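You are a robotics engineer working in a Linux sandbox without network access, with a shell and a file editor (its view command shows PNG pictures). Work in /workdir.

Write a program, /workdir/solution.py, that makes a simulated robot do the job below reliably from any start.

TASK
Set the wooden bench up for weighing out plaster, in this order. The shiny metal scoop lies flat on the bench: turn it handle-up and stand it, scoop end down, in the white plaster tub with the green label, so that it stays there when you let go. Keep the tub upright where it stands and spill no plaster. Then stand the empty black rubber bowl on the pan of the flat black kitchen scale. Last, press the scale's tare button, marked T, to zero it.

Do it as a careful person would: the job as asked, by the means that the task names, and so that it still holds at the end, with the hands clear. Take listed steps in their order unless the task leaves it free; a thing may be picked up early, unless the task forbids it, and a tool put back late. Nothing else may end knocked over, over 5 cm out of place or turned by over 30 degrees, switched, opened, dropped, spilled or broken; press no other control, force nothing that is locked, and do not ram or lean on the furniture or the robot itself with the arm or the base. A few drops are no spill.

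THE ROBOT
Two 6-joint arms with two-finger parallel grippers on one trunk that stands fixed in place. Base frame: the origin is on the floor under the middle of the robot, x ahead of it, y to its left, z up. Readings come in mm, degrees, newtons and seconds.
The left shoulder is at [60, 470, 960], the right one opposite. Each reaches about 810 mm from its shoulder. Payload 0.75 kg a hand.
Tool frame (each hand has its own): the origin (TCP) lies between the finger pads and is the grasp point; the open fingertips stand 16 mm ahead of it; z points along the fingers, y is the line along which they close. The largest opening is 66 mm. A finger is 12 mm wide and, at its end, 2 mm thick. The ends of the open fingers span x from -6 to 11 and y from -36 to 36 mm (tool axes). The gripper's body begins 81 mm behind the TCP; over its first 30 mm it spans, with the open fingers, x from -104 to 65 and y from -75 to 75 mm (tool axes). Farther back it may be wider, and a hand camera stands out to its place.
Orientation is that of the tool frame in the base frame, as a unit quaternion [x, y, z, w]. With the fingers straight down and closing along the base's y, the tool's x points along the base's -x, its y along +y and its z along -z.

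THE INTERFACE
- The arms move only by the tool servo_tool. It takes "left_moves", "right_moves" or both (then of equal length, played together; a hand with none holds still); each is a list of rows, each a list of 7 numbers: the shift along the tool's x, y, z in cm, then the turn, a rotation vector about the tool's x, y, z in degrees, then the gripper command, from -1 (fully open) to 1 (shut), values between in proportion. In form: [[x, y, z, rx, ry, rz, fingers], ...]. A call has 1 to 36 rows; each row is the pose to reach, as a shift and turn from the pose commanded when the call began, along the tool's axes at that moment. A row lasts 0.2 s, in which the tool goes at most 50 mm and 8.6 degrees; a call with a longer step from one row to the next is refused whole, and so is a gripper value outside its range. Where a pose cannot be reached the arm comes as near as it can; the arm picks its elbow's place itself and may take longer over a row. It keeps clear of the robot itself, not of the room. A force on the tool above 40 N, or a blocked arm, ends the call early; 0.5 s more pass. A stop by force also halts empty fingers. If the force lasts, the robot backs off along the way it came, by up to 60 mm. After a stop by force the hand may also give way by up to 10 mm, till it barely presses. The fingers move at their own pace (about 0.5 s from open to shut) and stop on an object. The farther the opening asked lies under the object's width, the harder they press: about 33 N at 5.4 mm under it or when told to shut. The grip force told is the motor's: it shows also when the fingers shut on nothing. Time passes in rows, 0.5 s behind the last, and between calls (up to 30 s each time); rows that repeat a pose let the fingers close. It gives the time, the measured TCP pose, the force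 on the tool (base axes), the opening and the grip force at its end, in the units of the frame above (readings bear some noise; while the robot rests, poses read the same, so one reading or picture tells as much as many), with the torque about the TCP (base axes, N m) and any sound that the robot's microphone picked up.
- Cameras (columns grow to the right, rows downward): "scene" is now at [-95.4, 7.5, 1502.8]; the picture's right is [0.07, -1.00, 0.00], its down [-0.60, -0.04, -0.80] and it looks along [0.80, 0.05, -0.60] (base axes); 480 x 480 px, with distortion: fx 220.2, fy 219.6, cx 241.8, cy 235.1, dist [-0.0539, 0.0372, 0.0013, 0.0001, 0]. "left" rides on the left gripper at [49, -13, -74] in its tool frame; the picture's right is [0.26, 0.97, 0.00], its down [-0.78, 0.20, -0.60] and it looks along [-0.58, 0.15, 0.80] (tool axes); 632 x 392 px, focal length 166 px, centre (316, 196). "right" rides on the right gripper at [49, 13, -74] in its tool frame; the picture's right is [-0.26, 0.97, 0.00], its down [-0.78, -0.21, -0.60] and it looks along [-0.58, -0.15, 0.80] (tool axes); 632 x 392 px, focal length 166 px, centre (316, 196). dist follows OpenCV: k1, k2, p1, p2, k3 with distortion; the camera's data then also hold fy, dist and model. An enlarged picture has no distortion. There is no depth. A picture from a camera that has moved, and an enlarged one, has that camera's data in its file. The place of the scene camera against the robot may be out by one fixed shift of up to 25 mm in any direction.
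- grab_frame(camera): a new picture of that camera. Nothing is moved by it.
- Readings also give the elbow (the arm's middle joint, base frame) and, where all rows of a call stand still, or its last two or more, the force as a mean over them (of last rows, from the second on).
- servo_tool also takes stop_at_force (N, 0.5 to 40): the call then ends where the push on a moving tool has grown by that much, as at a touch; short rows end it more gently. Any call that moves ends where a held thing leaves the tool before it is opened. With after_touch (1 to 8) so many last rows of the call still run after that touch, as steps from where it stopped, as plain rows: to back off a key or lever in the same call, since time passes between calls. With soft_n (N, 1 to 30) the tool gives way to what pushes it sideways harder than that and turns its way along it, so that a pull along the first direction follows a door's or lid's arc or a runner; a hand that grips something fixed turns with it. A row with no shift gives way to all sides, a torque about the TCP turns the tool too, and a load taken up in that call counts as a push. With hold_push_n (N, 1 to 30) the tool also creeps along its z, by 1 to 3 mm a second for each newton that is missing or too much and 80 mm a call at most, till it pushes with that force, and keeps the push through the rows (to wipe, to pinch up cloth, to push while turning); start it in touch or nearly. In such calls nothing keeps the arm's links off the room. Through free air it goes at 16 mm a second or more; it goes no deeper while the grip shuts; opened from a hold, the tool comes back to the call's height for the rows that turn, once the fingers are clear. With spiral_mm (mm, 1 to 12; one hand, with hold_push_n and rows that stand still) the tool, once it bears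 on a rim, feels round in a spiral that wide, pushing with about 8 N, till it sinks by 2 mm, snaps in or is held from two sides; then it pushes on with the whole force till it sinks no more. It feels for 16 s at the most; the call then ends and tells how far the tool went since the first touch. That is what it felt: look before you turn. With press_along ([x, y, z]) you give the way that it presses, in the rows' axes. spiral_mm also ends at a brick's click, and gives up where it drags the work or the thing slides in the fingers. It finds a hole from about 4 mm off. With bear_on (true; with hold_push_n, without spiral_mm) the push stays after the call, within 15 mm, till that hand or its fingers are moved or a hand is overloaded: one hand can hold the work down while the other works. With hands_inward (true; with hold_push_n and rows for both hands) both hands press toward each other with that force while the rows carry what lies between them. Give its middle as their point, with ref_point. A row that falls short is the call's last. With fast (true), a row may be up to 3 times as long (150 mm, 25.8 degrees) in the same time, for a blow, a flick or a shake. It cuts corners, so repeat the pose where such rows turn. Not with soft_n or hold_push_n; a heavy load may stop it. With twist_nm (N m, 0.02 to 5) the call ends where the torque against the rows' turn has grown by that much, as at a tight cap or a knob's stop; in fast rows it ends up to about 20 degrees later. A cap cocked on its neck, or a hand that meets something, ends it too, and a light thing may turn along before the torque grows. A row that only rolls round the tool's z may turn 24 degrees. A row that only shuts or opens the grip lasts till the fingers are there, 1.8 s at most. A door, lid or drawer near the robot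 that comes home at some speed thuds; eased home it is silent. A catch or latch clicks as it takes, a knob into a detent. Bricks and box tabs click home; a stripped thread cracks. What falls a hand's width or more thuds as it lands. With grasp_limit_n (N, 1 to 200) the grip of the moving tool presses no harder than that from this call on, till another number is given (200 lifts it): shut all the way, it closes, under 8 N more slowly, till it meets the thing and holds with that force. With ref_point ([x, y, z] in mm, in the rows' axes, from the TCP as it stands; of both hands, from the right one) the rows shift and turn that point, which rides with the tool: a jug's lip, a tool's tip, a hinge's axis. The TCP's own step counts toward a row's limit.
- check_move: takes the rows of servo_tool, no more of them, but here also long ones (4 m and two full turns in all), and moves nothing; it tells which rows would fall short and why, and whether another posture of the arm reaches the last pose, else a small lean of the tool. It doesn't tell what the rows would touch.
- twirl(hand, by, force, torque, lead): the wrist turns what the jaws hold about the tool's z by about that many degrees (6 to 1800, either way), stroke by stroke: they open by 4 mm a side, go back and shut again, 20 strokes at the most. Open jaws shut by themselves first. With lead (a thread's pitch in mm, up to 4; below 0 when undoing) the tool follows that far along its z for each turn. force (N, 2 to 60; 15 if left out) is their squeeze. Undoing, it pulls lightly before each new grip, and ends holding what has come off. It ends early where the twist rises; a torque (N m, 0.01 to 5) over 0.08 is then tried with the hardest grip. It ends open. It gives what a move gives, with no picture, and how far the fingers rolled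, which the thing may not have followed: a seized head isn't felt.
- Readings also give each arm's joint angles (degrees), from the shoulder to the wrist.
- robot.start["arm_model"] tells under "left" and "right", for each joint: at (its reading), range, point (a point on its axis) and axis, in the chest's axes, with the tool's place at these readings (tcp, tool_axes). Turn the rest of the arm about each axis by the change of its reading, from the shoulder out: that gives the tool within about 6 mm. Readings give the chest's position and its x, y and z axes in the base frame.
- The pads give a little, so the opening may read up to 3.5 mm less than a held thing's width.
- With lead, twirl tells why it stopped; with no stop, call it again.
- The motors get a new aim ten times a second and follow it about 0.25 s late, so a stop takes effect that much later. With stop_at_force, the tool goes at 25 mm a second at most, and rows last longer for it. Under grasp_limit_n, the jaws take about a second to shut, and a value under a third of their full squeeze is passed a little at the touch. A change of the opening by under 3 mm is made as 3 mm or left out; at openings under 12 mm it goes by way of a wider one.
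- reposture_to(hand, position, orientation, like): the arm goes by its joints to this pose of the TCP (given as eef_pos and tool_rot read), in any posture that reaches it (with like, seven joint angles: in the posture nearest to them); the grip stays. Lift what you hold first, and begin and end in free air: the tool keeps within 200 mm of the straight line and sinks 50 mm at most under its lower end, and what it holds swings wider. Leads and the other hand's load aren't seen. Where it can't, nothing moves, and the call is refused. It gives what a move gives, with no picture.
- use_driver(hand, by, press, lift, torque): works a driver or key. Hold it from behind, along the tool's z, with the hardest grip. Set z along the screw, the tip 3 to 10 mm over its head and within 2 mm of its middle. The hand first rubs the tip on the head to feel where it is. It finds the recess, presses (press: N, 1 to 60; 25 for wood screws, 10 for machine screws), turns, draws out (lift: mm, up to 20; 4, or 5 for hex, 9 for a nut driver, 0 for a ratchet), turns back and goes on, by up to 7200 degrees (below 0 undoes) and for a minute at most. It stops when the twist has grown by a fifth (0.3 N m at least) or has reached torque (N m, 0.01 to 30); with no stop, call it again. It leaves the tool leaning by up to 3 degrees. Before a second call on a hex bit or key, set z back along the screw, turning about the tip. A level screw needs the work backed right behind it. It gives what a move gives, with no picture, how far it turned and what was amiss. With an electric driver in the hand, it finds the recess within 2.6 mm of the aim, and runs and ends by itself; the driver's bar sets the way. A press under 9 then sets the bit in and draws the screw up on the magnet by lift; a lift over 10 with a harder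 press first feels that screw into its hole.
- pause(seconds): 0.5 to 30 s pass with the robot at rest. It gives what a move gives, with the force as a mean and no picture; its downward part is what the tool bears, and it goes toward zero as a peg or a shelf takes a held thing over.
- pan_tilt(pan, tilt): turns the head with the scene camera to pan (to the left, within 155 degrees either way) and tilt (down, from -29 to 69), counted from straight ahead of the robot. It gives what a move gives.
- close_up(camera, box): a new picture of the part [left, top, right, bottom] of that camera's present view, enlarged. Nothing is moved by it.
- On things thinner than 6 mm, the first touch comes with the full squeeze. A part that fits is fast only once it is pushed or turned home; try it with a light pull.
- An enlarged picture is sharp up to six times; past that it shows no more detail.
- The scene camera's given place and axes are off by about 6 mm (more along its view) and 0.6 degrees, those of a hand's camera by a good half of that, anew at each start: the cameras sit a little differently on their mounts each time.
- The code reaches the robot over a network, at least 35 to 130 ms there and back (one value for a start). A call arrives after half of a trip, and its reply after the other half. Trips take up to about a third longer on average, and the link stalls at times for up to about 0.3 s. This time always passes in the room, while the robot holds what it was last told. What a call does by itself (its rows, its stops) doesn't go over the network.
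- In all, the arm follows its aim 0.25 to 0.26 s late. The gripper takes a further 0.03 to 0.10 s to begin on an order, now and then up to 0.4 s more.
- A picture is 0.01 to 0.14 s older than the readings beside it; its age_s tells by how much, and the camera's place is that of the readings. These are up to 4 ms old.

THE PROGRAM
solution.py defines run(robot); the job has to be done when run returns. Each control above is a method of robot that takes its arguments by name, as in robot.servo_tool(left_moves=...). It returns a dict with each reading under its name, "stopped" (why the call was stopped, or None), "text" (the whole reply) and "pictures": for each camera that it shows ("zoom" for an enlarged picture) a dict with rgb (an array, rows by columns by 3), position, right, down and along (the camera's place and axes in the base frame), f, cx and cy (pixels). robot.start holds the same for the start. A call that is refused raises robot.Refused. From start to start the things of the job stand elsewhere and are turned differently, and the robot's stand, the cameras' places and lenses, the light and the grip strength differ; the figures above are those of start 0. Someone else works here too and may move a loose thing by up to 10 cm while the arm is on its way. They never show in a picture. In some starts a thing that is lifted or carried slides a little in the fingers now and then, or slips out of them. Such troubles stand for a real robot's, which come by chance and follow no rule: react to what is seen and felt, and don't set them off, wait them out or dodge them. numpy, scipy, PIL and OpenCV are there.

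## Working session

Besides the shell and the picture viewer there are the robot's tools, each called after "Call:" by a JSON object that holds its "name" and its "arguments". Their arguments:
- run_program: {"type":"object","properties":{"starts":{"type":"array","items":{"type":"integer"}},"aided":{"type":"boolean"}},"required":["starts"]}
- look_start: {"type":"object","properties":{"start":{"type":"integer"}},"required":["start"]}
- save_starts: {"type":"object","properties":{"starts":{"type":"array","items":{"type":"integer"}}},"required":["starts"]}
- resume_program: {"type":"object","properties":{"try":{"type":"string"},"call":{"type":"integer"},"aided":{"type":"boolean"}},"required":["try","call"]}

Start 0 reads:
clock: 0.0
left_eef_pos: [275.2, 92.3, 1166.3]
left_tool_rot: [0.001, 1.0, 0.004, -0.003]
left_force: [-0.8, 1.4, -1.0]
left_torque: [-0.04, 0.03, -0.02]
left_width: 66.0
left_grasp_force: 0.1
left_joint angles: [60.3, 25.9, 0.0, 31.4, 0.2, 123.4, 60.2]
left_elbow: [151.9, 310.0, 1204.2]
right_eef_pos: [296.1, -194.3, 1167.5]
right_tool_rot: [0.0, 1.0, -0.003, -0.004]
right_force: [-0.8, 0.6, -0.2]
right_torque: [-0.05, 0.01, 0.01]
right_width: 66.0
right_grasp_force: 0.1
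right_joint angles: [49.4, 5.4, 0.0, 62.2, 0.0, 113.0, 49.4]
right_elbow: [117.2, -403.1, 1253.1]
chest position: [-0.1, 0.1, 960.1]
chest axes: [[1.0, -0.0002, 0.0], [0.0002, 1.0, 0.0], [0.0, 0.0, 1.0]]
head pan, tilt: [3.8, 36.7]
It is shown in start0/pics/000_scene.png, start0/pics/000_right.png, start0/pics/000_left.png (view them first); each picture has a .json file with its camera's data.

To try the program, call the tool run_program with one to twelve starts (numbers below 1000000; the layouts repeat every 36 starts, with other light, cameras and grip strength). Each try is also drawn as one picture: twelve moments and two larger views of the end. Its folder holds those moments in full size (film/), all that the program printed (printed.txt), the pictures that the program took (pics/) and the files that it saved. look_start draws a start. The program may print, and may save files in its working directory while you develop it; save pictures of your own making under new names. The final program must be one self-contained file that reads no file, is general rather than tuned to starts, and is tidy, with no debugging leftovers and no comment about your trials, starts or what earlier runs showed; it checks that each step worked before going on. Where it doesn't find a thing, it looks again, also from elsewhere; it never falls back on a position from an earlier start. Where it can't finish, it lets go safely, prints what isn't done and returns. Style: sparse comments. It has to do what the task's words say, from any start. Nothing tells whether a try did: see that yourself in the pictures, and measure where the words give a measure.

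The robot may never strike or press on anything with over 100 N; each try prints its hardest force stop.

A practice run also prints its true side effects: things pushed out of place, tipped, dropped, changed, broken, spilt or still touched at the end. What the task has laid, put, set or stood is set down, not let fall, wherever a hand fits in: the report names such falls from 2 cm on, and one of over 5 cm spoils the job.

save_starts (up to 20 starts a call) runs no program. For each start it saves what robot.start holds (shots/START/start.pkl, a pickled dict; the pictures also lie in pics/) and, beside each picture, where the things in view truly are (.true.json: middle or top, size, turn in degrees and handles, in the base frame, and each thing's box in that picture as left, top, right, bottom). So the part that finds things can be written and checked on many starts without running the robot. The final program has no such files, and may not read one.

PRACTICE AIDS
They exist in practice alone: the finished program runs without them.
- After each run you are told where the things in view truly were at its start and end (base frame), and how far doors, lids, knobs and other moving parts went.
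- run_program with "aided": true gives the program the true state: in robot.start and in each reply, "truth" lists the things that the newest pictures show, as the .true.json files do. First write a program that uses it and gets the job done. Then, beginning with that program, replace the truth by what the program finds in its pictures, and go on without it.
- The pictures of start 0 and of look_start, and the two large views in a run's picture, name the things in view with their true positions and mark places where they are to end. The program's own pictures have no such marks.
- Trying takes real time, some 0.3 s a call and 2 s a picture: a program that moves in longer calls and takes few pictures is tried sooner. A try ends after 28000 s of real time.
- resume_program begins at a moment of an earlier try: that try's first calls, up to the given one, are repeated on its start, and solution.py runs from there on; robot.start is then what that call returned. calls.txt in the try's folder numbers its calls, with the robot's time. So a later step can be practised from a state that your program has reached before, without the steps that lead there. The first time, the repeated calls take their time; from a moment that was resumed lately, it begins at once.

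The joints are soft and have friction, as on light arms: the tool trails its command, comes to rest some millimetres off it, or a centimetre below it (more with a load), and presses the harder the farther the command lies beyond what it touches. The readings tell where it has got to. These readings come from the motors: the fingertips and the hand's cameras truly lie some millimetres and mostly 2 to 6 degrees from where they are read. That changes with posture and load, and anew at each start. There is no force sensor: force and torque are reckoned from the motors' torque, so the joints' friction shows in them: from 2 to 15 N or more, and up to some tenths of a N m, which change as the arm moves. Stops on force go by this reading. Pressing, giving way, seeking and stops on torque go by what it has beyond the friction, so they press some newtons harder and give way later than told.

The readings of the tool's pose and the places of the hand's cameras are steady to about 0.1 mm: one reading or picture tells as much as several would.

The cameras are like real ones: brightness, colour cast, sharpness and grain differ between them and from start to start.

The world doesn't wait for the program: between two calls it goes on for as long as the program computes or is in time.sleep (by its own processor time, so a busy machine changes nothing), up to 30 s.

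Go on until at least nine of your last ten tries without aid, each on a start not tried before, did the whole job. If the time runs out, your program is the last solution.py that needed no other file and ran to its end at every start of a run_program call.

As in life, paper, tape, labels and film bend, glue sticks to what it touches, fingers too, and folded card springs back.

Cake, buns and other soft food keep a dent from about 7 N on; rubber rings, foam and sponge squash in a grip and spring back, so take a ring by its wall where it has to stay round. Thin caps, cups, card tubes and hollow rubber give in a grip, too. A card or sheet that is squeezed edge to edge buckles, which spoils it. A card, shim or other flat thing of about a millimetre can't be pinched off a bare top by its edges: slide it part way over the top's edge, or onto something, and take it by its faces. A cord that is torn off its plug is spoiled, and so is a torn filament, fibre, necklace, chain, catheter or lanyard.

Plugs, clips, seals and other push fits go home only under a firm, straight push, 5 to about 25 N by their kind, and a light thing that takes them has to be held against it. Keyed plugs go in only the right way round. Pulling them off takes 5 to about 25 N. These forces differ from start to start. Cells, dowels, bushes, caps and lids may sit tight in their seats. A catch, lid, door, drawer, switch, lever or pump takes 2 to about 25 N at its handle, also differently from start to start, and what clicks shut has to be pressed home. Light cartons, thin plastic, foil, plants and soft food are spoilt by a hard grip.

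```bash
cd /workdir; ls -laR . | head -50; for f in start0/pics/*.json; do echo $f; cat $f; echo; done; nproc; free -g; python3 -c "import cv2, scipy, numpy; print(cv2.__version__, scipy.__version__, numpy.__version__)"; pip list 2>/dev/null
```

```text
.:
total 16
drwxr-xr-x  4 agent agent 4096 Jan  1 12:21 .
drwxr-xr-x 22 root  root  4096 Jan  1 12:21 ..
drwxr-xr-x  2 agent agent 4096 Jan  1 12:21 pics
drwxr-xr-x  3 agent agent 4096 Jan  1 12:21 start0

./pics:
total 8
drwxr-xr-x 2 agent agent 4096 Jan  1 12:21 .
drwxr-xr-x 4 agent agent 4096 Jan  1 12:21 ..

./start0:
total 12
drwxr-xr-x 3 agent agent 4096 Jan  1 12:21 .
drwxr-xr-x 4 agent agent 4096 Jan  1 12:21 ..
drwxr-xr-x 2 agent agent 4096 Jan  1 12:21 pics

./start0/pics:
total 1120
drwxr-xr-x 2 agent agent   4096 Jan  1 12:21 .
drwxr-xr-x 3 agent agent   4096 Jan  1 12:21 ..
-rw-r--r-- 1 agent agent    194 Jan  1  1970 000_left.json
-rw-r--r-- 1 agent agent 358164 Jan  1  1970 000_left.png
-rw-r--r-- 1 agent agent    198 Jan  1  1970 000_right.json
-rw-r--r-- 1 agent agent 384531 Jan  1  1970 000_right.png
-rw-r--r-- 1 agent agent    271 Jan  1  1970 000_scene.json
-rw-r--r-- 1 agent agent 377610 Jan  1  1970 000_scene.png
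start0/pics/000_left.json
{"position": [227.4, 78.2, 1240.3], "right": [-0.2558, 0.9667, 0.0091], "down": [0.7795, 0.2006, 0.5933], "along": [0.5718, 0.159, -0.8048], "f": 166.0, "cx": 316.0, "cy": 196.0, "age_s": 0.097}
start0/pics/000_right.json
{"position": [248.2, -180.9, 1242.0], "right": [0.2543, 0.9671, -0.0097], "down": [0.7792, -0.199, 0.5944], "along": [0.5728, -0.1587, -0.8042], "f": 166.0, "cx": 316.0, "cy": 196.0, "age_s": 0.103}
start0/pics/000_scene.json
{"position": [-95.4, 7.5, 1502.8], "right": [0.0664, -0.9978, 0.0], "down": [-0.5962, -0.0397, -0.8018], "along": [0.8001, 0.0532, -0.5976], "f": 220.2, "cx": 241.8, "cy": 235.1, "fy": 219.6, "dist": [-0.0539, 0.0372, 0.0013, 0.0001, 0], "model": "radial", "age_s": 0.11}
2
               total        used        free      shared  buff/cache   available
Mem:               3           0           3           0           0           3
Swap:              0           0           0
4.12.0 1.16.1 2.3.5
```

View /workdir/start0/pics/000_scene.png

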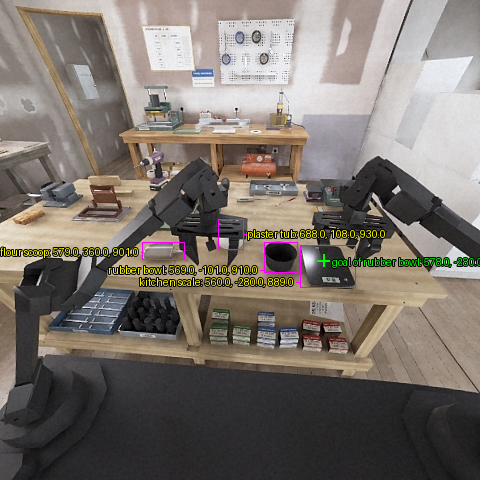

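View /workdir/start0/pics/000_right.png

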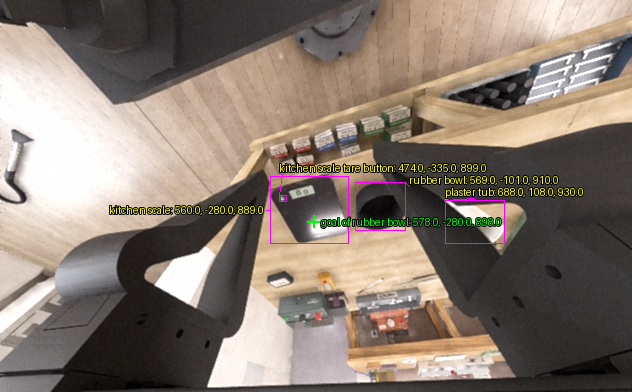

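View /workdir/start0/pics/000_left.png

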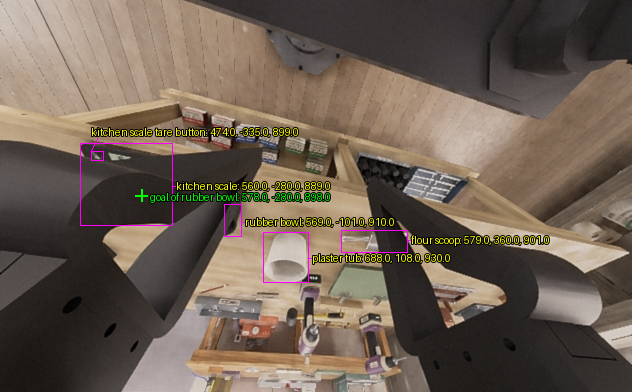

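Call:
{"name": "save_starts", "arguments": {"starts": [0,1,2,3,4,5,6,7,8,9,10,11,12,13,14,15,16,17,18,19]}}

```text
shots/0: start.pkl, pics/000_scene.true.json, pics/000_right.true.json, pics/000_left.true.json
shots/1: start.pkl, pics/000_scene.true.json, pics/000_right.true.json, pics/000_left.true.json
shots/2: start.pkl, pics/000_scene.true.json, pics/000_right.true.json, pics/000_left.true.json
shots/3: start.pkl, pics/000_scene.true.json, pics/000_right.true.json, pics/000_left.true.json
shots/4: start.pkl, pics/000_scene.true.json, pics/000_right.true.json, pics/000_left.true.json
shots/5: start.pkl, pics/000_scene.true.json, pics/000_right.true.json, pics/000_left.true.json
shots/6: start.pkl, pics/000_scene.true.json, pics/000_right.true.json, pics/000_left.true.json
shots/7: start.pkl, pics/000_scene.true.json, pics/000_right.true.json, pics/000_left.true.json
shots/8: start.pkl, pics/000_scene.true.json, pics/000_right.true.json, pics/000_left.true.json
shots/9: start.pkl, pics/000_scene.true.json, pics/000_right.true.json, pics/000_left.true.json
shots/10: start.pkl, pics/000_scene.true.json, pics/000_right.true.json, pics/000_left.true.json
shots/11: start.pkl, pics/000_scene.true.json, pics/000_right.true.json, pics/000_left.true.json
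shots/12: start.pkl, pics/000_scene.true.json, pics/000_right.true.json, pics/000_left.true.json
shots/13: start.pkl, pics/000_scene.true.json, pics/000_right.true.json, pics/000_left.true.json
shots/14: start.pkl, pics/000_scene.true.json, pics/000_right.true.json, pics/000_left.true.json
shots/15: start.pkl, pics/000_scene.true.json, pics/000_right.true.json, pics/000_left.true.json
shots/16: start.pkl, pics/000_scene.true.json, pics/000_right.true.json, pics/000_left.true.json
shots/17: start.pkl, pics/000_scene.true.json, pics/000_right.true.json, pics/000_left.true.json
shots/18: start.pkl, pics/000_scene.true.json, pics/000_right.true.json, pics/000_left.true.json
shots/19: start.pkl, pics/000_scene.true.json, pics/000_right.true.json, pics/000_left.true.json
```

```bash
cd /workdir; ls -R shots/0; cat shots/0/pics/000_scene.true.json; echo; cat shots/0/pics/000_right.true.json; python3 -c "
import pickle
s=pickle.load(open('shots/0/start.pkl','rb'))
for k,v in s.items():
    if k=='pictures':
        for c,p in v.items(): print(c,{a:(b if a!='rgb' else b.shape) for a,b in p.items()})
    else: print(k,':',v)
"
```

```text
shots/0:
pics
start.pkl

shots/0/pics:
000_left.json
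000_left.png
000_left.true.json
000_right.json
000_right.png
000_right.true.json
000_scene.json
000_scene.png
000_scene.true.json
{"time_s": 0.0, "things": [{"name": "flour scoop", "centre": [579.0, 360.0, 901.0], "size": [219.0, 75.0, 41.0], "yaw": -84.0, "tilt": 0, "foot_top_z": [880.0, 921.0], "handles": [[587.0, 295.0, 905.0]], "box": [142, 242, 184, 259]}, {"name": "plaster tub", "centre": [688.0, 108.0, 930.0], "size": [120.0, 117.0, 100.0], "yaw": 95.0, "tilt": 0, "foot_top_z": [880.0, 980.0], "box": [218, 219, 243, 249]}, {"name": "rubber bowl", "centre": [569.0, -101.0, 910.0], "size": [120.0, 117.0, 60.0], "yaw": 83.0, "tilt": 0, "foot_top_z": [880.0, 940.0], "box": [264, 242, 297, 272]}, {"name": "kitchen scale pan", "top": [578.0, -280.0, 898.0], "size": [146.0, 140.0], "yaw": -90.0}, {"name": "kitchen scale tare button", "centre": [474.0, -335.0, 899.0], "handles": [[474.0, -335.0, 901.0]], "moves": "slides", "axis": [0.0, 0.0, -1.0], "now": -0.0, "shut_open": [0.0, 2.0]}, {"name": "kitchen scale", "centre": [560.0, -280.0, 889.0], "size": [170.0, 220.0, 18.0], "yaw": -90.0, "tilt": 0, "foot_top_z": [880.0, 898.0], "box": [300, 245, 355, 287]}]}
{"time_s": 0.0, "things": [{"name": "flour scoop", "centre": [579.0, 360.0, 901.0], "size": [219.0, 75.0, 41.0], "yaw": -84.0, "tilt": 0, "foot_top_z": [880.0, 921.0], "handles": [[587.0, 295.0, 905.0]]}, {"name": "plaster tub", "centre": [688.0, 108.0, 930.0], "size": [120.0, 117.0, 100.0], "yaw": 95.0, "tilt": 0, "foot_top_z": [880.0, 980.0], "box": [445, 200, 504, 243]}, {"name": "rubber bowl", "centre": [569.0, -101.0, 910.0], "size": [120.0, 117.0, 60.0], "yaw": 83.0, "tilt": 0, "foot_top_z": [880.0, 940.0], "box": [355, 182, 405, 230]}, {"name": "kitchen scale pan", "top": [578.0, -280.0, 898.0], "size": [146.0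, 140.0], "yaw": -90.0}, {"name": "kitchen scale tare button", "centre": [474.0, -335.0, 899.0], "handles": [[474.0, -335.0, 901.0]], "moves": "slides", "axis": [0.0, 0.0, -1.0], "now": -0.0, "shut_open": [0.0, 2.0], "box": [279, 195, 286, 201]}, {"name": "kitchen scale", "centre": [560.0, -280.0, 889.0], "size": [170.0, 220.0, 18.0], "yaw": -90.0, "tilt": 0, "foot_top_z": [880.0, 898.0], "box": [270, 176, 348, 243]}]}stopped : None
text : clock: 0.0
left_eef_pos: [275.2, 92.3, 1166.3]
left_tool_rot: [0.001, 1.0, 0.004, -0.003]
left_force: [-0.8, 1.4, -1.0]
left_torque: [-0.04, 0.03, -0.02]
left_width: 66.0
left_grasp_force: 0.1
left_joint angles: [60.3, 25.9, 0.0, 31.4, 0.2, 123.4, 60.2]
left_elbow: [151.9, 310.0, 1204.2]
right_eef_pos: [296.1, -194.3, 1167.5]
right_tool_rot: [0.0, 1.0, -0.003, -0.004]
right_force: [-0.8, 0.6, -0.2]
right_torque: [-0.05, 0.01, 0.01]
right_width: 66.0
right_grasp_force: 0.1
right_joint angles: [49.4, 5.4, 0.0, 62.2, 0.0, 113.0, 49.4]
right_elbow: [117.2, -403.1, 1253.1]
chest position: [-0.1, 0.1, 960.1]
chest axes: [[1.0, -0.0002, 0.0], [0.0002, 1.0, 0.0], [0.0, 0.0, 1.0]]
head pan, tilt: [3.8, 36.7]
clock : 0.0
left_eef_pos : [275.2, 92.3, 1166.3]
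left_tool_rot : [0.001, 1.0, 0.004, -0.003]
left_force : [-0.8, 1.4, -1.0]
left_torque : [-0.04, 0.03, -0.02]
left_width : 66.0
left_grasp_force : 0.1
left_joint angles : [60.3, 25.9, 0.0, 31.4, 0.2, 123.4, 60.2]
left_elbow : [151.9, 310.0, 1204.2]
right_eef_pos : [296.1, -194.3, 1167.5]
right_tool_rot : [0.0, 1.0, -0.003, -0.004]
right_force : [-0.8, 0.6, -0.2]
right_torque : [-0.05, 0.01, 0.01]
right_width : 66.0
right_grasp_force : 0.1
right_joint angles : [49.4, 5.4, 0.0, 62.2, 0.0, 113.0, 49.4]
right_elbow : [117.2, -403.1, 1253.1]
chest position : [-0.1, 0.1, 960.1]
chest axes : [[1.0, -0.0002, 0.0], [0.0002, 1.0, 0.0], [0.0, 0.0, 1.0]]
head pan, tilt : [3.8, 36.7]
scene {'position': array([ -95.4,    7.5, 1502.8]), 'right': array([ 0.0664, -0.9978,  0.    ]), 'down': array([-0.5962, -0.0397, -0.8018]), 'along': array([ 0.8001,  0.0532, -0.5976]), 'f': 220.2, 'cx': 241.8, 'cy': 235.1, 'fy': 219.6, 'dist': array([-0.0539,  0.0372,  0.0013,  0.0001,  0.    ]), 'model': 'radial', 'age_s': 0.11, 'rgb': (480, 480, 3)}
right {'position': array([ 248.2, -180.9, 1242. ]), 'right': array([ 0.2543,  0.9671, -0.0097]), 'down': array([ 0.7792, -0.199 ,  0.5944]), 'along': array([ 0.5728, -0.1587, -0.8042]), 'f': 166.0, 'cx': 316.0, 'cy': 196.0, 'age_s': 0.103, 'rgb': (392, 632, 3)}
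left {'position': array([ 227.4,   78.2, 1240.3]), 'right': array([-0.2558,  0.9667,  0.0091]), 'down': array([0.7795, 0.2006, 0.5933]), 'along': array([ 0.5718,  0.159 , -0.8048]), 'f': 166.0, 'cx': 316.0, 'cy': 196.0, 'age_s': 0.097, 'rgb': (392, 632, 3)}
arm_model : {'left': {'at': [60.28, 25.91, 0.0, 31.35, 0.15, 123.41, 60.21], 'range': [[-175.0, 175.0], [-104.0, 70.0], [0.0, 0.0], [2.0, 178.0], [-175.0, 175.0], [-105.0, 126.0], [-175.0, 175.0]], 'point': [[60.0, 470.0, -48.1], [60.0, 470.0, 0.0], [60.0, 470.0, 0.0], [151.5, 309.6, 243.8], [234.9, 163.5, 352.0], [276.6, 90.5, 406.0], [275.8, 91.4, 301.3]], 'axis': [[0.0, 0.0, -1.0], [0.8685, 0.4957, 0.0], [0.0, 0.0, 0.0], [0.8685, 0.4957, 0.0], [-0.417, 0.7306, -0.5408], [0.8692, 0.4945, -0.0022], [0.0077, -0.0091, 0.9999]], 'slides': [False, False, False, False, False, False, False], 'tcp': [275.2, 92.3, 206.3], 'tool_axes': [[-1.0, 0.002, 0.007], [0.002, 1.0, 0.009], [-0.0069, 0.0091, -0.9999]]}, 'right': {'at': [49.4, 5.42, 0.0, 62.2, 0.03, 112.95, 49.37], 'range': [[-175.0, 175.0], [-104.0, 70.0], [0.0, 0.0], [2.0, 178.0], [-175.0, 175.0], [-105.0, 126.0], [-175.0, 175.0]], 'point': [[60.0, -470.0, -48.0], [60.0, -470.0, 0.0], [60.0, -470.0, 0.0], [117.0, -403.5, 293.0], [237.4, -263.0, 369.2], [297.5, -192.8, 407.2], [296.8, -193.6, 302.5]], 'axis': [[0.0, 0.0, 1.0], [-0.7593, 0.6507, 0.0], [0.0, 0.0, 0.0], [-0.7593, 0.6507, 0.0], [0.6017, 0.7022, 0.3807], [-0.7595, 0.6505, 0.0005], [-0.007, -0.0073, -0.9999]], 'slides': [False, False, False, False, False, False, False], 'tcp': [296.2, -194.3, 207.5], 'tool_axes': [[-1.0, 0.0, 0.0062], [0.0, 1.0, -0.0073], [-0.0062, -0.0073, -1.0]]}}
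```

Call:
{"name": "save_starts", "arguments": {"starts": [20,21,22,23,24,25,26,27,28,29,30,31,32,33,34,35]}}

```text
shots/20: start.pkl, pics/000_scene.true.json, pics/000_right.true.json, pics/000_left.true.json
shots/21: start.pkl, pics/000_scene.true.json, pics/000_right.true.json, pics/000_left.true.json
shots/22: start.pkl, pics/000_scene.true.json, pics/000_right.true.json, pics/000_left.true.json
shots/23: start.pkl, pics/000_scene.true.json, pics/000_right.true.json, pics/000_left.true.json
shots/24: start.pkl, pics/000_scene.true.json, pics/000_right.true.json, pics/000_left.true.json
shots/25: start.pkl, pics/000_scene.true.json, pics/000_right.true.json, pics/000_left.true.json
shots/26: start.pkl, pics/000_scene.true.json, pics/000_right.true.json, pics/000_left.true.json
shots/27: start.pkl, pics/000_scene.true.json, pics/000_right.true.json, pics/000_left.true.json
shots/28: start.pkl, pics/000_scene.true.json, pics/000_right.true.json, pics/000_left.true.json
shots/29: start.pkl, pics/000_scene.true.json, pics/000_right.true.json, pics/000_left.true.json
shots/30: start.pkl, pics/000_scene.true.json, pics/000_right.true.json, pics/000_left.true.json
shots/31: start.pkl, pics/000_scene.true.json, pics/000_right.true.json, pics/000_left.true.json
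shots/32: start.pkl, pics/000_scene.true.json, pics/000_right.true.json, pics/000_left.true.json
shots/33: start.pkl, pics/000_scene.true.json, pics/000_right.true.json, pics/000_left.true.json
shots/34: start.pkl, pics/000_scene.true.json, pics/000_right.true.json, pics/000_left.true.json
shots/35: start.pkl, pics/000_scene.true.json, pics/000_right.true.json, pics/000_left.true.json
```

```bash
cd /workdir; cat > tab.py <<'E'
import json,pickle,glob,os
for i in range(36):
    if not os.path.exists(f'shots/{i}'): continue
    T={}
    for c in ('scene','left','right'):
        for t in json.load(open(f'shots/{i}/pics/000_{c}.true.json'))['things']: T[t['name']]=t
    s=pickle.load(open(f'shots/{i}/start.pkl','rb'))
    o=f'{i:2d} '
    for n in ('flour scoop','plaster tub','rubber bowl','kitchen scale'):
        t=T.get(n)
        if t is None: o+=' none |';continue
        o+=f"{[int(x) for x in t['centre']]} {[int(x) for x in t['size']]} y{t['yaw']:.0f} |"
    print(o)
    print('     h',T['flour scoop']['handles'],'tare',T.get('kitchen scale tare button',{}).get('centre'),'pan',T['kitchen scale pan']['top'],T['kitchen scale pan']['size'], [k for k in T if k not in ('flour scoop','plaster tub','rubber bowl','kitchen scale','kitchen scale pan','kitchen scale tare button')], s['left_eef_pos'],s['right_eef_pos'],s['head pan, tilt'])
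E
python3 tab.py
```

```text
 0 [579, 360, 901] [219, 75, 41] y-84 |[688, 108, 930] [120, 117, 100] y95 |[569, -101, 910] [120, 117, 60] y83 |[560, -280, 889] [170, 220, 18] y-90 |
     h [[587.0, 295.0, 905.0]] tare [474.0, -335.0, 899.0] pan [578.0, -280.0, 898.0] [146.0, 140.0] [] [275.2, 92.3, 1166.3] [296.1, -194.3, 1167.5] [3.8, 36.7]
 1 [529, 300, 901] [219, 75, 41] y-146 |[612, 102, 930] [120, 117, 100] y119 |[612, -90, 910] [120, 117, 60] y-50 |[560, -280, 889] [170, 220, 18] y-90 |
     h [[476.0, 262.0, 905.0]] tare None pan [578.0, -280.0, 898.0] [146.0, 140.0] [] [300.7, 469.8, 1163.7] [261.9, -126.0, 1166.9] [3.1, 37.9]
 2 [676, 365, 901] [219, 75, 41] y113 |[692, 133, 930] [120, 117, 100] y177 |[615, -67, 910] [120, 117, 60] y94 | none |
     h [[649.0, 425.0, 905.0]] tare None pan [628.0, -230.0, 898.0] [146.0, 140.0] [] [262.0, 647.6, 1158.6] [260.6, -127.4, 1166.8] [0.1, 34.1]
 3 [583, 334, 901] [219, 75, 41] y133 |[530, 61, 930] [120, 117, 100] y157 |[594, -103, 910] [120, 117, 60] y-7 |[560, -280, 889] [170, 220, 18] y-90 |
     h [[538.0, 381.0, 905.0]] tare None pan [578.0, -280.0, 898.0] [146.0, 140.0] [] [300.5, 469.8, 1162.3] [261.3, -126.7, 1167.0] [1.7, 37.5]
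 4 [553, 371, 901] [219, 75, 41] y150 |[640, 176, 930] [120, 117, 100] y125 |[528, 0, 910] [120, 117, 60] y157 |[560, -180, 889] [170, 220, 18] y-90 |
     h [[496.0, 402.0, 905.0]] tare [474.0, -235.0, 899.0] pan [578.0, -180.0, 898.0] [146.0, 140.0] [] [266.7, 114.4, 1166.2] [264.9, -119.3, 1166.8] [9.2, 29.9]
 5 [721, 327, 901] [219, 75, 41] y-83 |[593, 70, 930] [120, 117, 100] y14 |[635, -104, 910] [120, 117, 60] y-172 |[610, -280, 889] [170, 220, 18] y-90 |
     h [[730.0, 262.0, 905.0]] tare None pan [628.0, -280.0, 898.0] [146.0, 140.0] [] [300.2, 470.1, 1162.7] [297.6, -192.4, 1167.1] [-4.8, 41.8]
 6 [503, 308, 901] [219, 75, 41] y-73 |[634, 106, 930] [120, 117, 100] y15 |[593, -72, 910] [120, 117, 60] y-168 |[560, -280, 889] [170, 220, 18] y-90 |
     h [[524.0, 246.0, 905.0]] tare None pan [578.0, -280.0, 898.0] [146.0, 140.0] [] [300.7, 470.2, 1160.5] [266.4, -113.6, 1166.3] [3.0, 48.6]
 7 [598, 343, 901] [219, 75, 41] y166 |[530, 177, 930] [120, 117, 100] y90 |[595, 17, 910] [120, 117, 60] y-71 | none |
     h [[534.0, 358.0, 905.0]] tare None pan [578.0, -180.0, 898.0] [146.0, 140.0] [] [249.7, 661.5, 1157.5] [301.0, -469.8, 1158.7] [3.7, 43.5]
 8 [608, 368, 901] [219, 75, 41] y-130 |[553, 126, 930] [120, 117, 100] y101 |[597, -54, 910] [120, 117, 60] y-65 | none |
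     h [[567.0, 317.0, 905.0]] tare None pan [635.0, -230.0, 898.0] [146.0, 140.0] [] [262.5, 648.4, 1159.1] [257.0, -134.6, 1167.4] [8.6, 40.4]
 9 [663, 275, 901] [219, 75, 41] y91 |[538, 105, 930] [120, 117, 100] y-89 |[649, -88, 910] [120, 117, 60] y47 |[560, -280, 889] [170, 220, 18] y-90 |
     h [[661.0, 340.0, 905.0]] tare None pan [578.0, -280.0, 898.0] [146.0, 140.0] [] [300.6, 470.4, 1162.7] [262.9, -123.1, 1166.9] [-6.4, 50.5]
10 [564, 406, 901] [219, 75, 41] y-62 |[496, 176, 930] [120, 117, 100] y-176 |[641, -51, 910] [120, 117, 60] y21 |[560, -230, 889] [170, 220, 18] y-90 |
     h [[596.0, 349.0, 905.0]] tare [474.0, -285.0, 899.0] pan [578.0, -230.0, 898.0] [146.0, 140.0] [] [259.9, 129.4, 1166.7] [265.8, -114.7, 1166.7] [6.1, 32.1]
11 [586, 259, 901] [219, 75, 41] y52 |[675, 65, 930] [120, 117, 100] y103 |[712, -102, 910] [120, 117, 60] y26 |[610, -280, 889] [170, 220, 18] y-90 |
     h [[625.0, 311.0, 905.0]] tare None pan [628.0, -280.0, 898.0] [146.0, 140.0] [] [278.9, 627.0, 1159.4] [307.0, -176.2, 1167.2] [3.9, 28.8]
12 [612, 239, 901] [219, 75, 41] y-1 |[641, 90, 930] [120, 117, 100] y-130 |[563, -107, 910] [120, 117, 60] y78 |[560, -280, 889] [170, 220, 18] y-90 |
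     h [[677.0, 239.0, 905.0]] tare [474.0, -335.0, 899.0] pan [578.0, -280.0, 898.0] [146.0, 140.0] [] [280.4, 625.0, 1161.2] [307.5, -175.9, 1166.6] [-6.8, 35.8]
13 [529, 417, 901] [219, 75, 41] y-136 |[690, 111, 930] [120, 117, 100] y119 |[512, 45, 910] [120, 117, 60] y-169 |[560, -180, 889] [170, 220, 18] y-90 |
     h [[483.0, 370.0, 905.0]] tare [474.0, -235.0, 899.0] pan [578.0, -180.0, 898.0] [146.0, 140.0] [] [258.5, 132.3, 1166.7] [277.1, -87.2, 1166.0] [12.1, 44.8]
14 [561, 365, 901] [219, 75, 41] y-123 |[515, 93, 930] [120, 117, 100] y-76 |[587, -78, 910] [120, 117, 60] y-166 |[560, -280, 889] [170, 220, 18] y-90 |
     h [[526.0, 310.0, 905.0]] tare [474.0, -335.0, 899.0] pan [578.0, -280.0, 898.0] [146.0, 140.0] [] [273.8, 97.4, 1166.5] [303.8, -182.8, 1166.9] [5.7, 41.8]
15 [680, 342, 901] [219, 75, 41] y11 |[690, 181, 930] [120, 117, 100] y-9 |[625, 16, 910] [120, 117, 60] y159 |[560, -180, 889] [170, 220, 18] y-90 |
     h [[744.0, 356.0, 905.0]] tare [474.0, -235.0, 899.0] pan [578.0, -180.0, 898.0] [146.0, 140.0] [] [250.0, 661.8, 1159.2] [264.5, -119.5, 1166.6] [-1.3, 28.8]
16 [678, 250, 901] [219, 75, 41] y-179 |[624, 79, 930] [120, 117, 100] y25 |[660, -110, 910] [120, 117, 60] y94 | none |
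     h [[613.0, 248.0, 905.0]] tare None pan [678.0, -280.0, 898.0] [146.0, 140.0] [] [278.4, 628.0, 1156.9] [299.5, -189.7, 1167.7] [6.3, 28.0]
17 [627, 382, 901] [219, 75, 41] y-120 |[571, 145, 930] [120, 117, 100] y51 |[503, -31, 910] [120, 117, 60] y84 |[560, -230, 889] [170, 220, 18] y-90 |
     h [[595.0, 325.0, 905.0]] tare None pan [578.0, -230.0, 898.0] [146.0, 140.0] [] [277.3, 86.9, 1165.9] [261.2, -125.9, 1166.5] [-2.8, 49.8]
18 [609, 322, 901] [219, 75, 41] y-98 |[625, 96, 930] [120, 117, 100] y-168 |[595, -99, 910] [120, 117, 60] y62 |[560, -280, 889] [170, 220, 18] y-90 |
     h [[602.0, 257.0, 905.0]] tare [474.0, -335.0, 899.0] pan [578.0, -280.0, 898.0] [146.0, 140.0] [] [277.6, 87.4, 1166.3] [267.3, -112.7, 1166.3] [-0.2, 39.3]
19 [654, 406, 901] [219, 75, 41] y25 |[612, 238, 930] [120, 117, 100] y84 |[630, 34, 910] [120, 117, 60] y-115 |[610, -180, 889] [170, 220, 18] y-90 |
     h [[713.0, 435.0, 905.0]] tare None pan [628.0, -180.0, 898.0] [146.0, 140.0] [] [240.3, 669.9, 1157.9] [269.9, -107.0, 1166.5] [11.7, 48.4]
20 [548, 220, 901] [219, 75, 41] y89 |[710, 185, 930] [120, 117, 100] y-53 |[599, 16, 910] [120, 117, 60] y-77 |[610, -180, 889] [170, 220, 18] y-90 |
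     h [[548.0, 285.0, 905.0]] tare None pan [628.0, -180.0, 898.0] [146.0, 140.0] [] [271.0, 104.8, 1166.6] [264.1, -121.2, 1166.9] [3.4, 42.9]
21 [531, 319, 901] [219, 75, 41] y81 |[622, 106, 930] [120, 117, 100] y20 |[679, -93, 910] [120, 117, 60] y11 |[616, -280, 889] [170, 220, 18] y-90 |
     h [[540.0, 384.0, 905.0]] tare None pan [634.0, -280.0, 898.0] [146.0, 140.0] [] [270.8, 106.2, 1166.1] [304.3, -182.6, 1167.4] [-1.7, 50.7]
22 [661, 253, 901] [219, 75, 41] y-168 |[525, 95, 930] [120, 117, 100] y-105 |[563, -74, 910] [120, 117, 60] y147 |[560, -280, 889] [170, 220, 18] y-90 |
     h [[597.0, 238.0, 905.0]] tare [474.0, -335.0, 899.0] pan [578.0, -280.0, 898.0] [146.0, 140.0] [] [278.4, 628.2, 1161.7] [261.4, -125.7, 1167.0] [-4.9, 51.2]
23 [657, 302, 901] [219, 75, 41] y172 |[532, 143, 930] [120, 117, 100] y160 |[556, -20, 910] [120, 117, 60] y-2 |[560, -180, 889] [170, 220, 18] y-90 |
     h [[592.0, 310.0, 905.0]] tare [474.0, -235.0, 899.0] pan [578.0, -180.0, 898.0] [146.0, 140.0] [] [257.3, 654.4, 1159.4] [270.3, -105.7, 1166.0] [7.3, 46.1]
24 [595, 194, 901] [219, 75, 41] y-151 |[579, 8, 930] [120, 117, 100] y-87 |[613, -210, 910] [120, 117, 60] y0 |[560, -380, 889] [170, 220, 18] y-90 |
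     h [[538.0, 161.0, 905.0]] tare None pan [578.0, -380.0, 898.0] [146.0, 140.0] [] [300.4, 470.0, 1163.6] [289.8, -203.9, 1167.5] [-3.4, 49.4]
25 [577, 357, 901] [219, 75, 41] y140 |[625, 89, 930] [120, 117, 100] y61 |[556, -106, 910] [120, 117, 60] y94 |[610, -280, 889] [170, 220, 18] y-90 |
     h [[526.0, 398.0, 905.0]] tare None pan [628.0, -280.0, 898.0] [146.0, 140.0] [] [269.8, 107.8, 1166.9] [300.2, -188.7, 1167.5] [0.8, 46.4]
26 [644, 416, 901] [219, 75, 41] y72 |[643, 171, 930] [120, 117, 100] y40 |[566, -2, 910] [120, 117, 60] y-74 |[610, -180, 889] [170, 220, 18] y-90 |
     h [[663.0, 478.0, 905.0]] tare None pan [628.0, -180.0, 898.0] [146.0, 140.0] [] [267.0, 113.3, 1166.4] [265.0, -118.4, 1166.8] [-1.2, 43.0]
27 [560, 278, 901] [219, 75, 41] y-124 |[540, 86, 930] [120, 117, 100] y0 |[586, -58, 910] [120, 117, 60] y-4 |[560, -230, 889] [170, 220, 18] y-90 |
     h [[524.0, 223.0, 905.0]] tare None pan [578.0, -230.0, 898.0] [146.0, 140.0] [] [300.4, 470.6, 1163.7] [265.5, -117.4, 1166.4] [3.7, 41.2]
28 [596, 329, 901] [219, 75, 41] y28 |[684, 104, 930] [120, 117, 100] y104 |[496, 93, 910] [120, 117, 60] y-87 | none |
     h [[653.0, 361.0, 905.0]] tare [474.0, -235.0, 899.0] pan [578.0, -180.0, 898.0] [146.0, 140.0] [] [250.4, 660.6, 1161.1] [300.2, -469.9, 1158.4] [10.2, 39.8]
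29 [572, 360, 901] [219, 75, 41] y76 |[595, 106, 930] [120, 117, 100] y171 |[608, -84, 910] [120, 117, 60] y88 |[560, -280, 889] [170, 220, 18] y-90 |
     h [[587.0, 424.0, 905.0]] tare [474.0, -335.0, 899.0] pan [578.0, -280.0, 898.0] [146.0, 140.0] [] [274.1, 96.9, 1166.9] [264.4, -119.0, 1166.7] [0.1, 34.0]
30 [532, 358, 901] [219, 75, 41] y-84 |[526, 81, 930] [120, 117, 100] y-1 |[631, -87, 910] [120, 117, 60] y80 |[560, -280, 889] [170, 220, 18] y-90 |
     h [[540.0, 293.0, 905.0]] tare [474.0, -335.0, 899.0] pan [578.0, -280.0, 898.0] [146.0, 140.0] [] [301.0, 470.5, 1166.2] [302.9, -185.3, 1167.1] [2.6, 38.5]
31 [654, 398, 901] [219, 75, 41] y-78 |[731, 159, 930] [120, 117, 100] y0 |[652, -46, 910] [120, 117, 60] y-9 | none |
     h [[669.0, 334.0, 905.0]] tare None pan [628.0, -230.0, 898.0] [146.0, 140.0] [] [257.6, 653.2, 1161.1] [267.5, -112.6, 1166.6] [-0.2, 32.0]
32 [717, 367, 901] [219, 75, 41] y81 |[552, 151, 930] [120, 117, 100] y93 |[665, -36, 910] [120, 117, 60] y136 | none |
     h [[726.0, 432.0, 905.0]] tare None pan [628.0, -230.0, 898.0] [146.0, 140.0] [] [259.9, 650.6, 1159.6] [265.4, -117.0, 1167.1] [-4.5, 44.7]
33 [668, 281, 901] [219, 75, 41] y130 |[626, 71, 930] [120, 117, 100] y68 |[672, -111, 910] [120, 117, 60] y80 | none |
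     h [[625.0, 330.0, 905.0]] tare None pan [628.0, -280.0, 898.0] [146.0, 140.0] [] [300.7, 470.2, 1165.0] [260.7, -127.7, 1167.2] [-1.2, 48.4]
34 [616, 333, 901] [219, 75, 41] y-61 |[586, 93, 930] [120, 117, 100] y62 |[606, -93, 910] [120, 117, 60] y1 | none |
     h [[649.0, 276.0, 905.0]] tare None pan [628.0, -280.0, 898.0] [146.0, 140.0] [] [273.7, 633.9, 1158.2] [262.9, -122.9, 1166.5] [2.5, 35.3]
35 [554, 262, 901] [219, 75, 41] y4 |[555, 137, 930] [120, 117, 100] y3 |[549, -39, 910] [120, 117, 60] y45 |[560, -230, 889] [170, 220, 18] y-90 |
     h [[619.0, 268.0, 905.0]] tare [474.0, -285.0, 899.0] pan [578.0, -230.0, 898.0] [146.0, 140.0] [] [266.1, 116.7, 1167.1] [256.0, -137.1, 1167.0] [-1.4, 31.5]
```

```bash
cd /workdir; cat > mont.py <<'E'
import pickle,numpy as np,cv2,sys
ims=[]
for i in range(12):
    s=pickle.load(open(f'shots/{i}/start.pkl','rb'))
    im=s['pictures']['scene']['rgb'].copy()
    cv2.putText(im,str(i),(5,25),0,0.8,(255,255,0),2)
    ims.append(im)
M=np.vstack([np.hstack(ims[r*4:r*4+4]) for r in range(3)])
cv2.imwrite('m.png',M[...,::-1])
E
python3 mont.py
```

```text
(no output)
```

View /workdir/m.png

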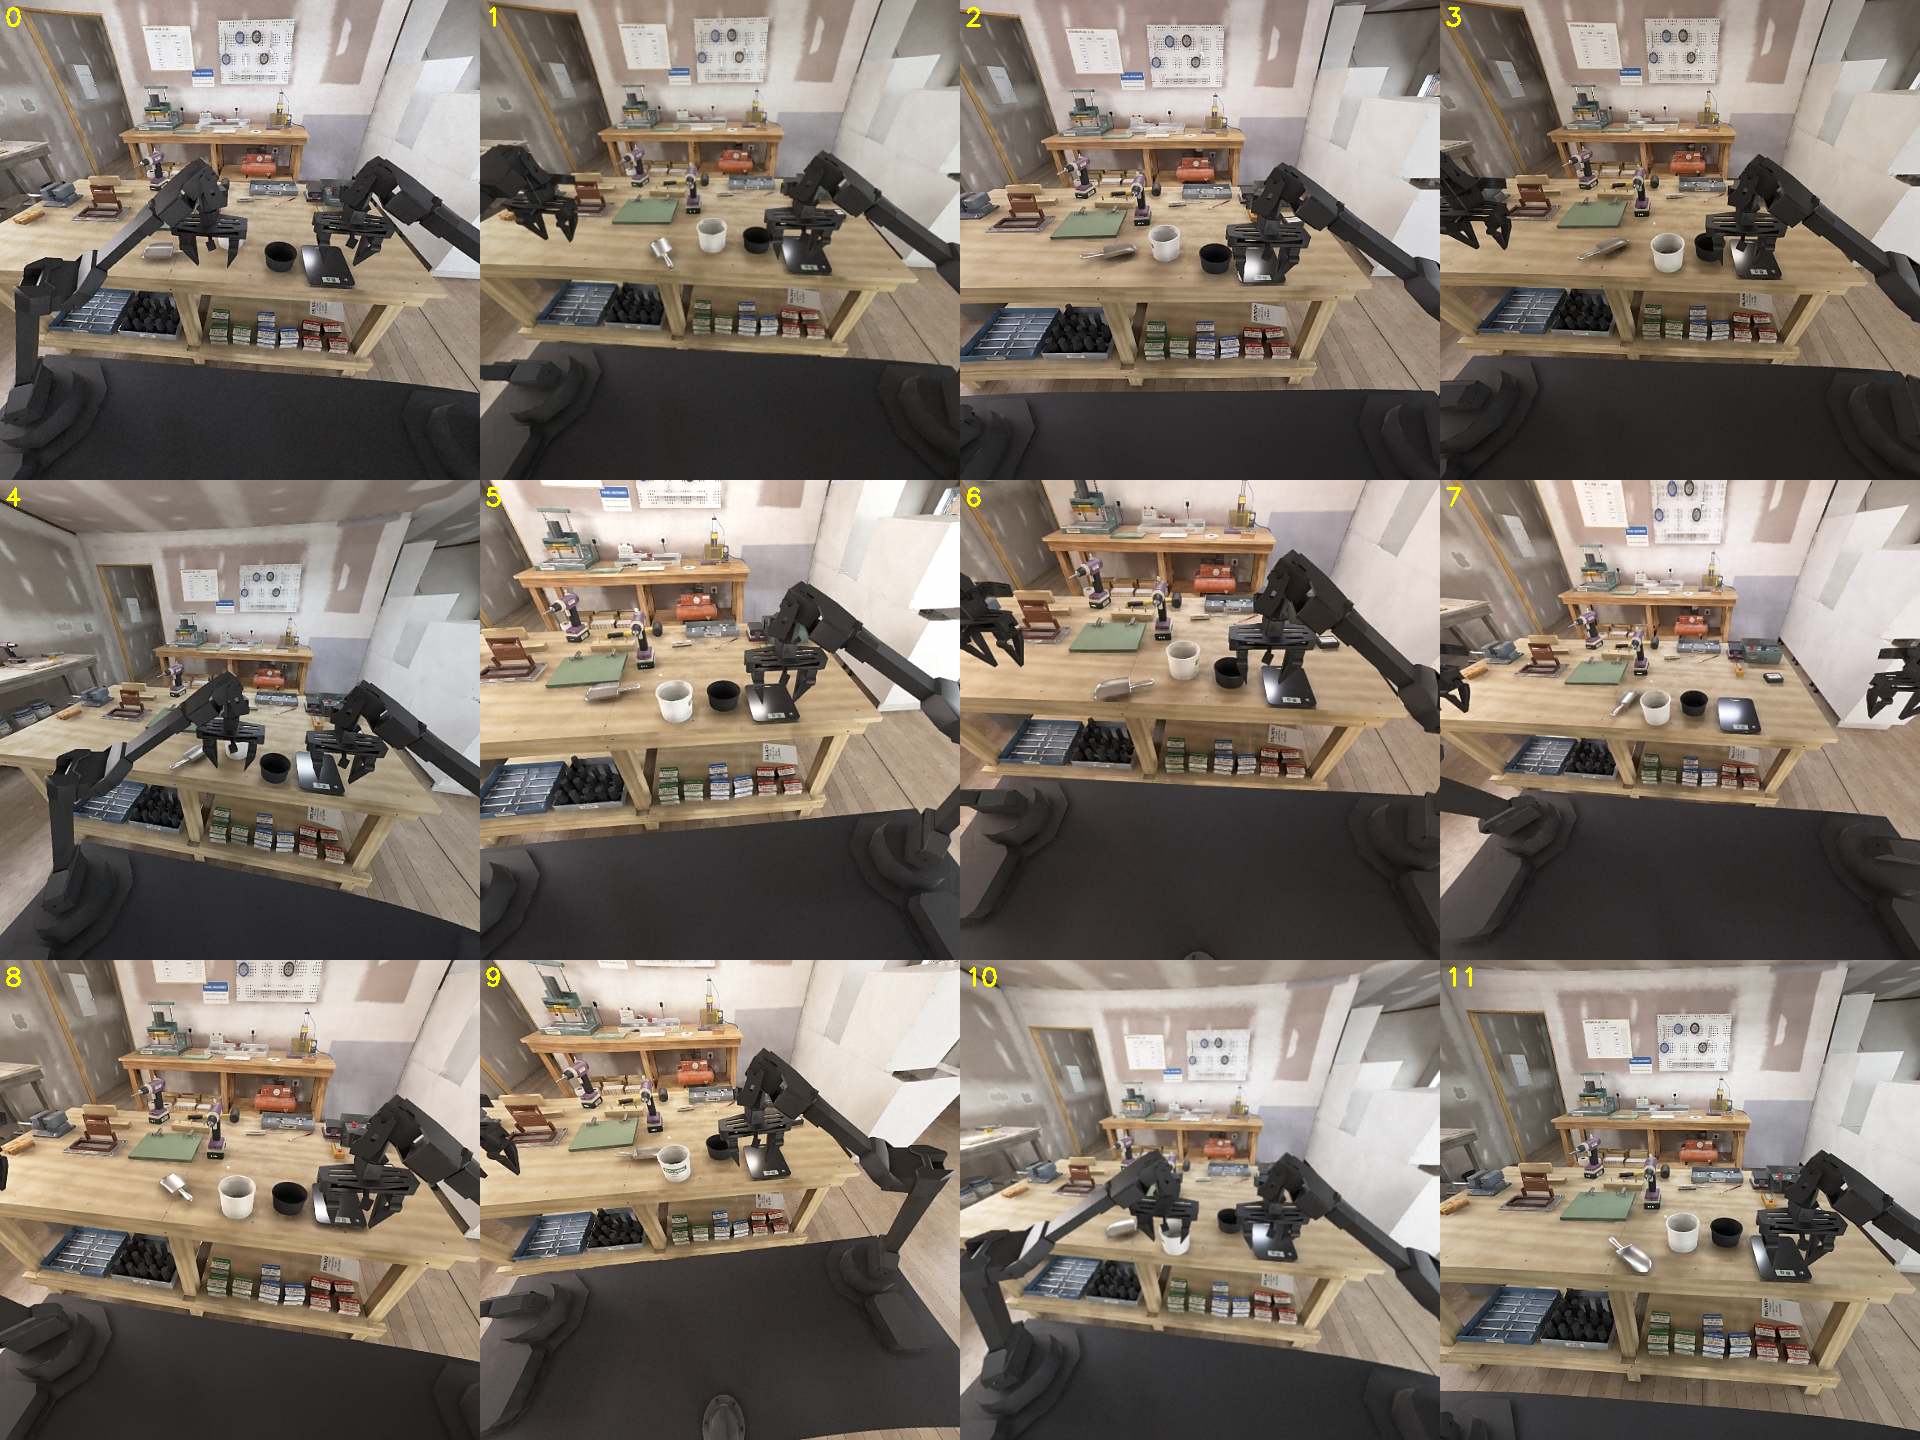

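```bash
cd /workdir; cat > solution.py <<'E'
import numpy as np, pickle
from scipy.spatial.transform import Rotation as Rot

def run(robot):
    s=robot.start
    down=[0,1,0,0]
    for hand,p in (('left',[250,640,1160]),('right',[250,-640,1160])):
        r=robot.reposture_to(hand=hand,position=p,orientation=down)
        print(r['text'])
    r=robot.pan_tilt(pan=0,tilt=42)
    print(r['text'], r.keys())
    r=robot.grab_frame(camera='scene')
    print(r['text'], r.keys(), {k:v for k,v in r['pictures']['scene'].items() if k!='rgb'})
    for t in r['truth']:
        print(t)
    tr=r['truth']
    for t in tr:
        if 'box' in t and t['name']!='kitchen scale tare button':
            l,tp,rt,b=t['box']; cx=(l+rt)/2; cy=(tp+b)/2
            z=robot.close_up(camera='scene',box=[int(cx-40),int(cy-40),int(cx+40),int(cy+40)])
            print(z['text'],{k:(v if k!='rgb' else v.shape) for k,v in z['pictures']['zoom'].items()})
    z=robot.close_up(camera='scene',box=[120,160,360,280])
    print(z['text'],{k:(v if k!='rgb' else v.shape) for k,v in z['pictures']['zoom'].items()})
    # left hand over the scoop
    r=robot.reposture_to(hand='left',position=[480,360,1050],orientation=down)
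    print(r['text'])
    r=robot.grab_frame(camera='left')
    z=robot.close_up(camera='left',box=[216,96,416,296])
    print(z['text'],{k:(v if k!='rgb' else v.shape) for k,v in z['pictures']['zoom'].items()})
    r=robot.servo_tool(left_moves=[[-2,0,0,0,0,0,-1],[-4,0,0,0,0,0,-1],[-6,0,0,0,0,0,-1],[-6,0,0,0,0,0,-1]])
    print(r['text'], r['pictures'].keys())
    q=(Rot.from_euler('z',-30,degrees=True)*Rot.from_euler('y',-20,degrees=True)*Rot.from_quat(down)).as_quat().tolist()
    r=robot.reposture_to(hand='left',position=[600,150,1100],orientation=q)
    print(r['text'])
    r=robot.grab_frame(camera='left')
    z=robot.close_up(camera='left',box=[216,76,416,276])
    r=robot.reposture_to(hand='right',position=[470,-320,980],orientation=down)
    print(r['text'])
    r=robot.grab_frame(camera='right')
    z=robot.close_up(camera='right',box=[216,76,416,276])
    c=robot.check_move(left_moves=[[0,0,30,0,0,0,-1],[-40,0,0,0,0,0,-1]])
    print(c)
E
```

```text
(no output)
```

Call:
{"name": "run_program", "arguments": {"starts": [0], "aided": true}}

```text
start 0: the program crashed; ended at 10 s after 10 calls; force stops 0; side effects: none; picture: runs/003_start0/film.png
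truly, at the start (base frame, mm): flour scoop middle [579.0, 360.0, 901.0], turned -84.0 degrees; plaster tub middle [688.0, 108.0, 930.0], turned 95.0 degrees; rubber bowl middle [569.0, -101.0, 910.0], turned 83.0 degrees; kitchen scale pan top [578.0, -280.0, 898.0], turned -90.0 degrees; kitchen scale tare button middle [474.0, -335.0, 899.0], slid to -0.0 (shut 0.0, open 2.0); kitchen scale middle [560.0, -280.0, 889.0], turned -90.0 degrees
truly, at the end (base frame, mm): flour scoop middle [579.0, 360.0, 901.0], turned -84.0 degrees; plaster tub middle [688.0, 108.0, 930.0], turned 95.0 degrees; rubber bowl middle [569.0, -101.0, 910.0], turned 83.0 degrees; kitchen scale pan top [578.0, -280.0, 898.0], turned -90.0 degrees; cordless driver chuck middle [828.0, 224.0, 1076.0], turned to -0.0 degrees (shut 0.0, open 360.0); cordless driver trigger middle [900.0, 229.0, 1028.0], slid to -0.0 (shut 0.0, open 8.0); hinged door middle [884.0, 480.0, 897.0], turned -88.0 degrees; cordless driver middle [925.0, 231.0, 1016.0], turned -86.0 degrees; battery pack middle [910.0, 230.0, 905.0], turned -86.0 degrees; cordless driver direction switch middle [945.0, 232.0, 1113.0], turned to 0.0 degrees (shut 0.0, open 90.0)
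truly, parts that move: kitchen scale tare button slides from 0 (shut) to 2 (open) mm: -0 at the start, -0 to -0 on the way, -0 at the end; cordless driver chuck turns from 0 (shut) to 360 (open) degrees: -0 at the start, -0 to -0 on the way, -0 at the end; cordless driver trigger slides from 0 (shut) to 8 (open) mm: -0 at the start, -0 to -0 on the way, -0 at the end; cordless driver direction switch turns from 0 (shut) to 90 (open) degrees: 0 at the start, 0 to 0 on the way, 0 at the end
 0.743 , -0.0011, -0.6693]), 'f': 432.7, 'cx': 243.7, 'cy': 270.5, 'age_s': 0.117, 'rgb': (480, 480, 3)}
clock: 8.5
left_eef_pos: [476.3, 362.0, 1044.7]
left_tool_rot: [0.0, 1.0, 0.001, -0.011]
left_force: [-17.0, 4.9, -5.3]
left_torque: [0.0, 0.46, -0.06]
left_width: 66.0
left_grasp_force: 0.1
left_joint angles: [14.4, 14.9, 0.0, 73.3, 0.2, 93.1, 14.4]
left_elbow: [190.0, 435.9, 1234.9]
right_eef_pos: [253.6, -642.9, 1153.7]
right_tool_rot: [0.001, 1.0, 0.01, -0.01]
right_force: [8.7, -6.7, 8.7]
right_torque: [0.22, 0.11, 0.01]
right_width: 66.0
right_grasp_force: 0.1
right_joint angles: [-41.8, -15.2, 0.0, 88.1, 0.1, 108.8, -41.8]
right_elbow: [44.1, -456.2, 1265.0]
chest position: [-0.1, 0.1, 960.1]
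chest axes: [[1.0, -0.0001, 0.0], [0.0001, 1.0, 0.0], [0.0, 0.0, 1.0]]
head pan, tilt: [-0.1, 42.0]
1.96 times; it has an f, cx and cy of its own {'position': array([ 429.7,  348.1, 1119. ]), 'right': array([-0.2571,  0.9664,  0.0065]), 'down': array([0.7878, 0.2057, 0.5806]), 'along': array([ 0.5598,  0.1544, -0.8141]), 'f': 325.4, 'cx': 316.0, 'cy': 196.0, 'age_s': 0.125, 'rgb': (392, 632, 3)}
clock: 10.1
left_eef_pos: [537.5, 359.8, 1043.1]
left_tool_rot: [-0.001, 1.0, 0.0, -0.007]
left_force: [-24.5, 5.5, -10.5]
left_torque: [-0.15, -0.43, 0.05]
left_width: 66.0
left_grasp_force: 0.0
left_joint angles: [12.9, 28.9, 0.0, 51.7, 0.2, 100.2, 13.0]
left_elbow: [251.9, 426.1, 1194.0]
right_eef_pos: [253.5, -642.8, 1153.7]
right_tool_rot: [0.001, 1.0, 0.01, -0.01]
right_force: [8.3, -6.3, 7.1]
right_torque: [0.24, 0.12, 0.03]
right_width: 66.0
right_grasp_force: 0.1
right_joint angles: [-41.9, -15.3, 0.0, 88.2, 0.1, 108.8, -41.8]
right_elbow: [44.1, -456.2, 1265.0]
left joints allow a turn about the tool's z of: [180.0, -160.0]
chest position: [-0.1, 0.1, 960.1]
chest axes: [[1.0, 0.0, 0.0], [0.0, 1.0, 0.0], [0.0, 0.0, 1.0]]
head pan, tilt: [-0.1, 42.0] dict_keys([])
Traceback (most recent call last):
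  File "solution.py", line 33, in run
    r=robot.reposture_to(hand='left',position=[600,150,1100],orientation=q)
Refused: it found no way there; nothing moved
```

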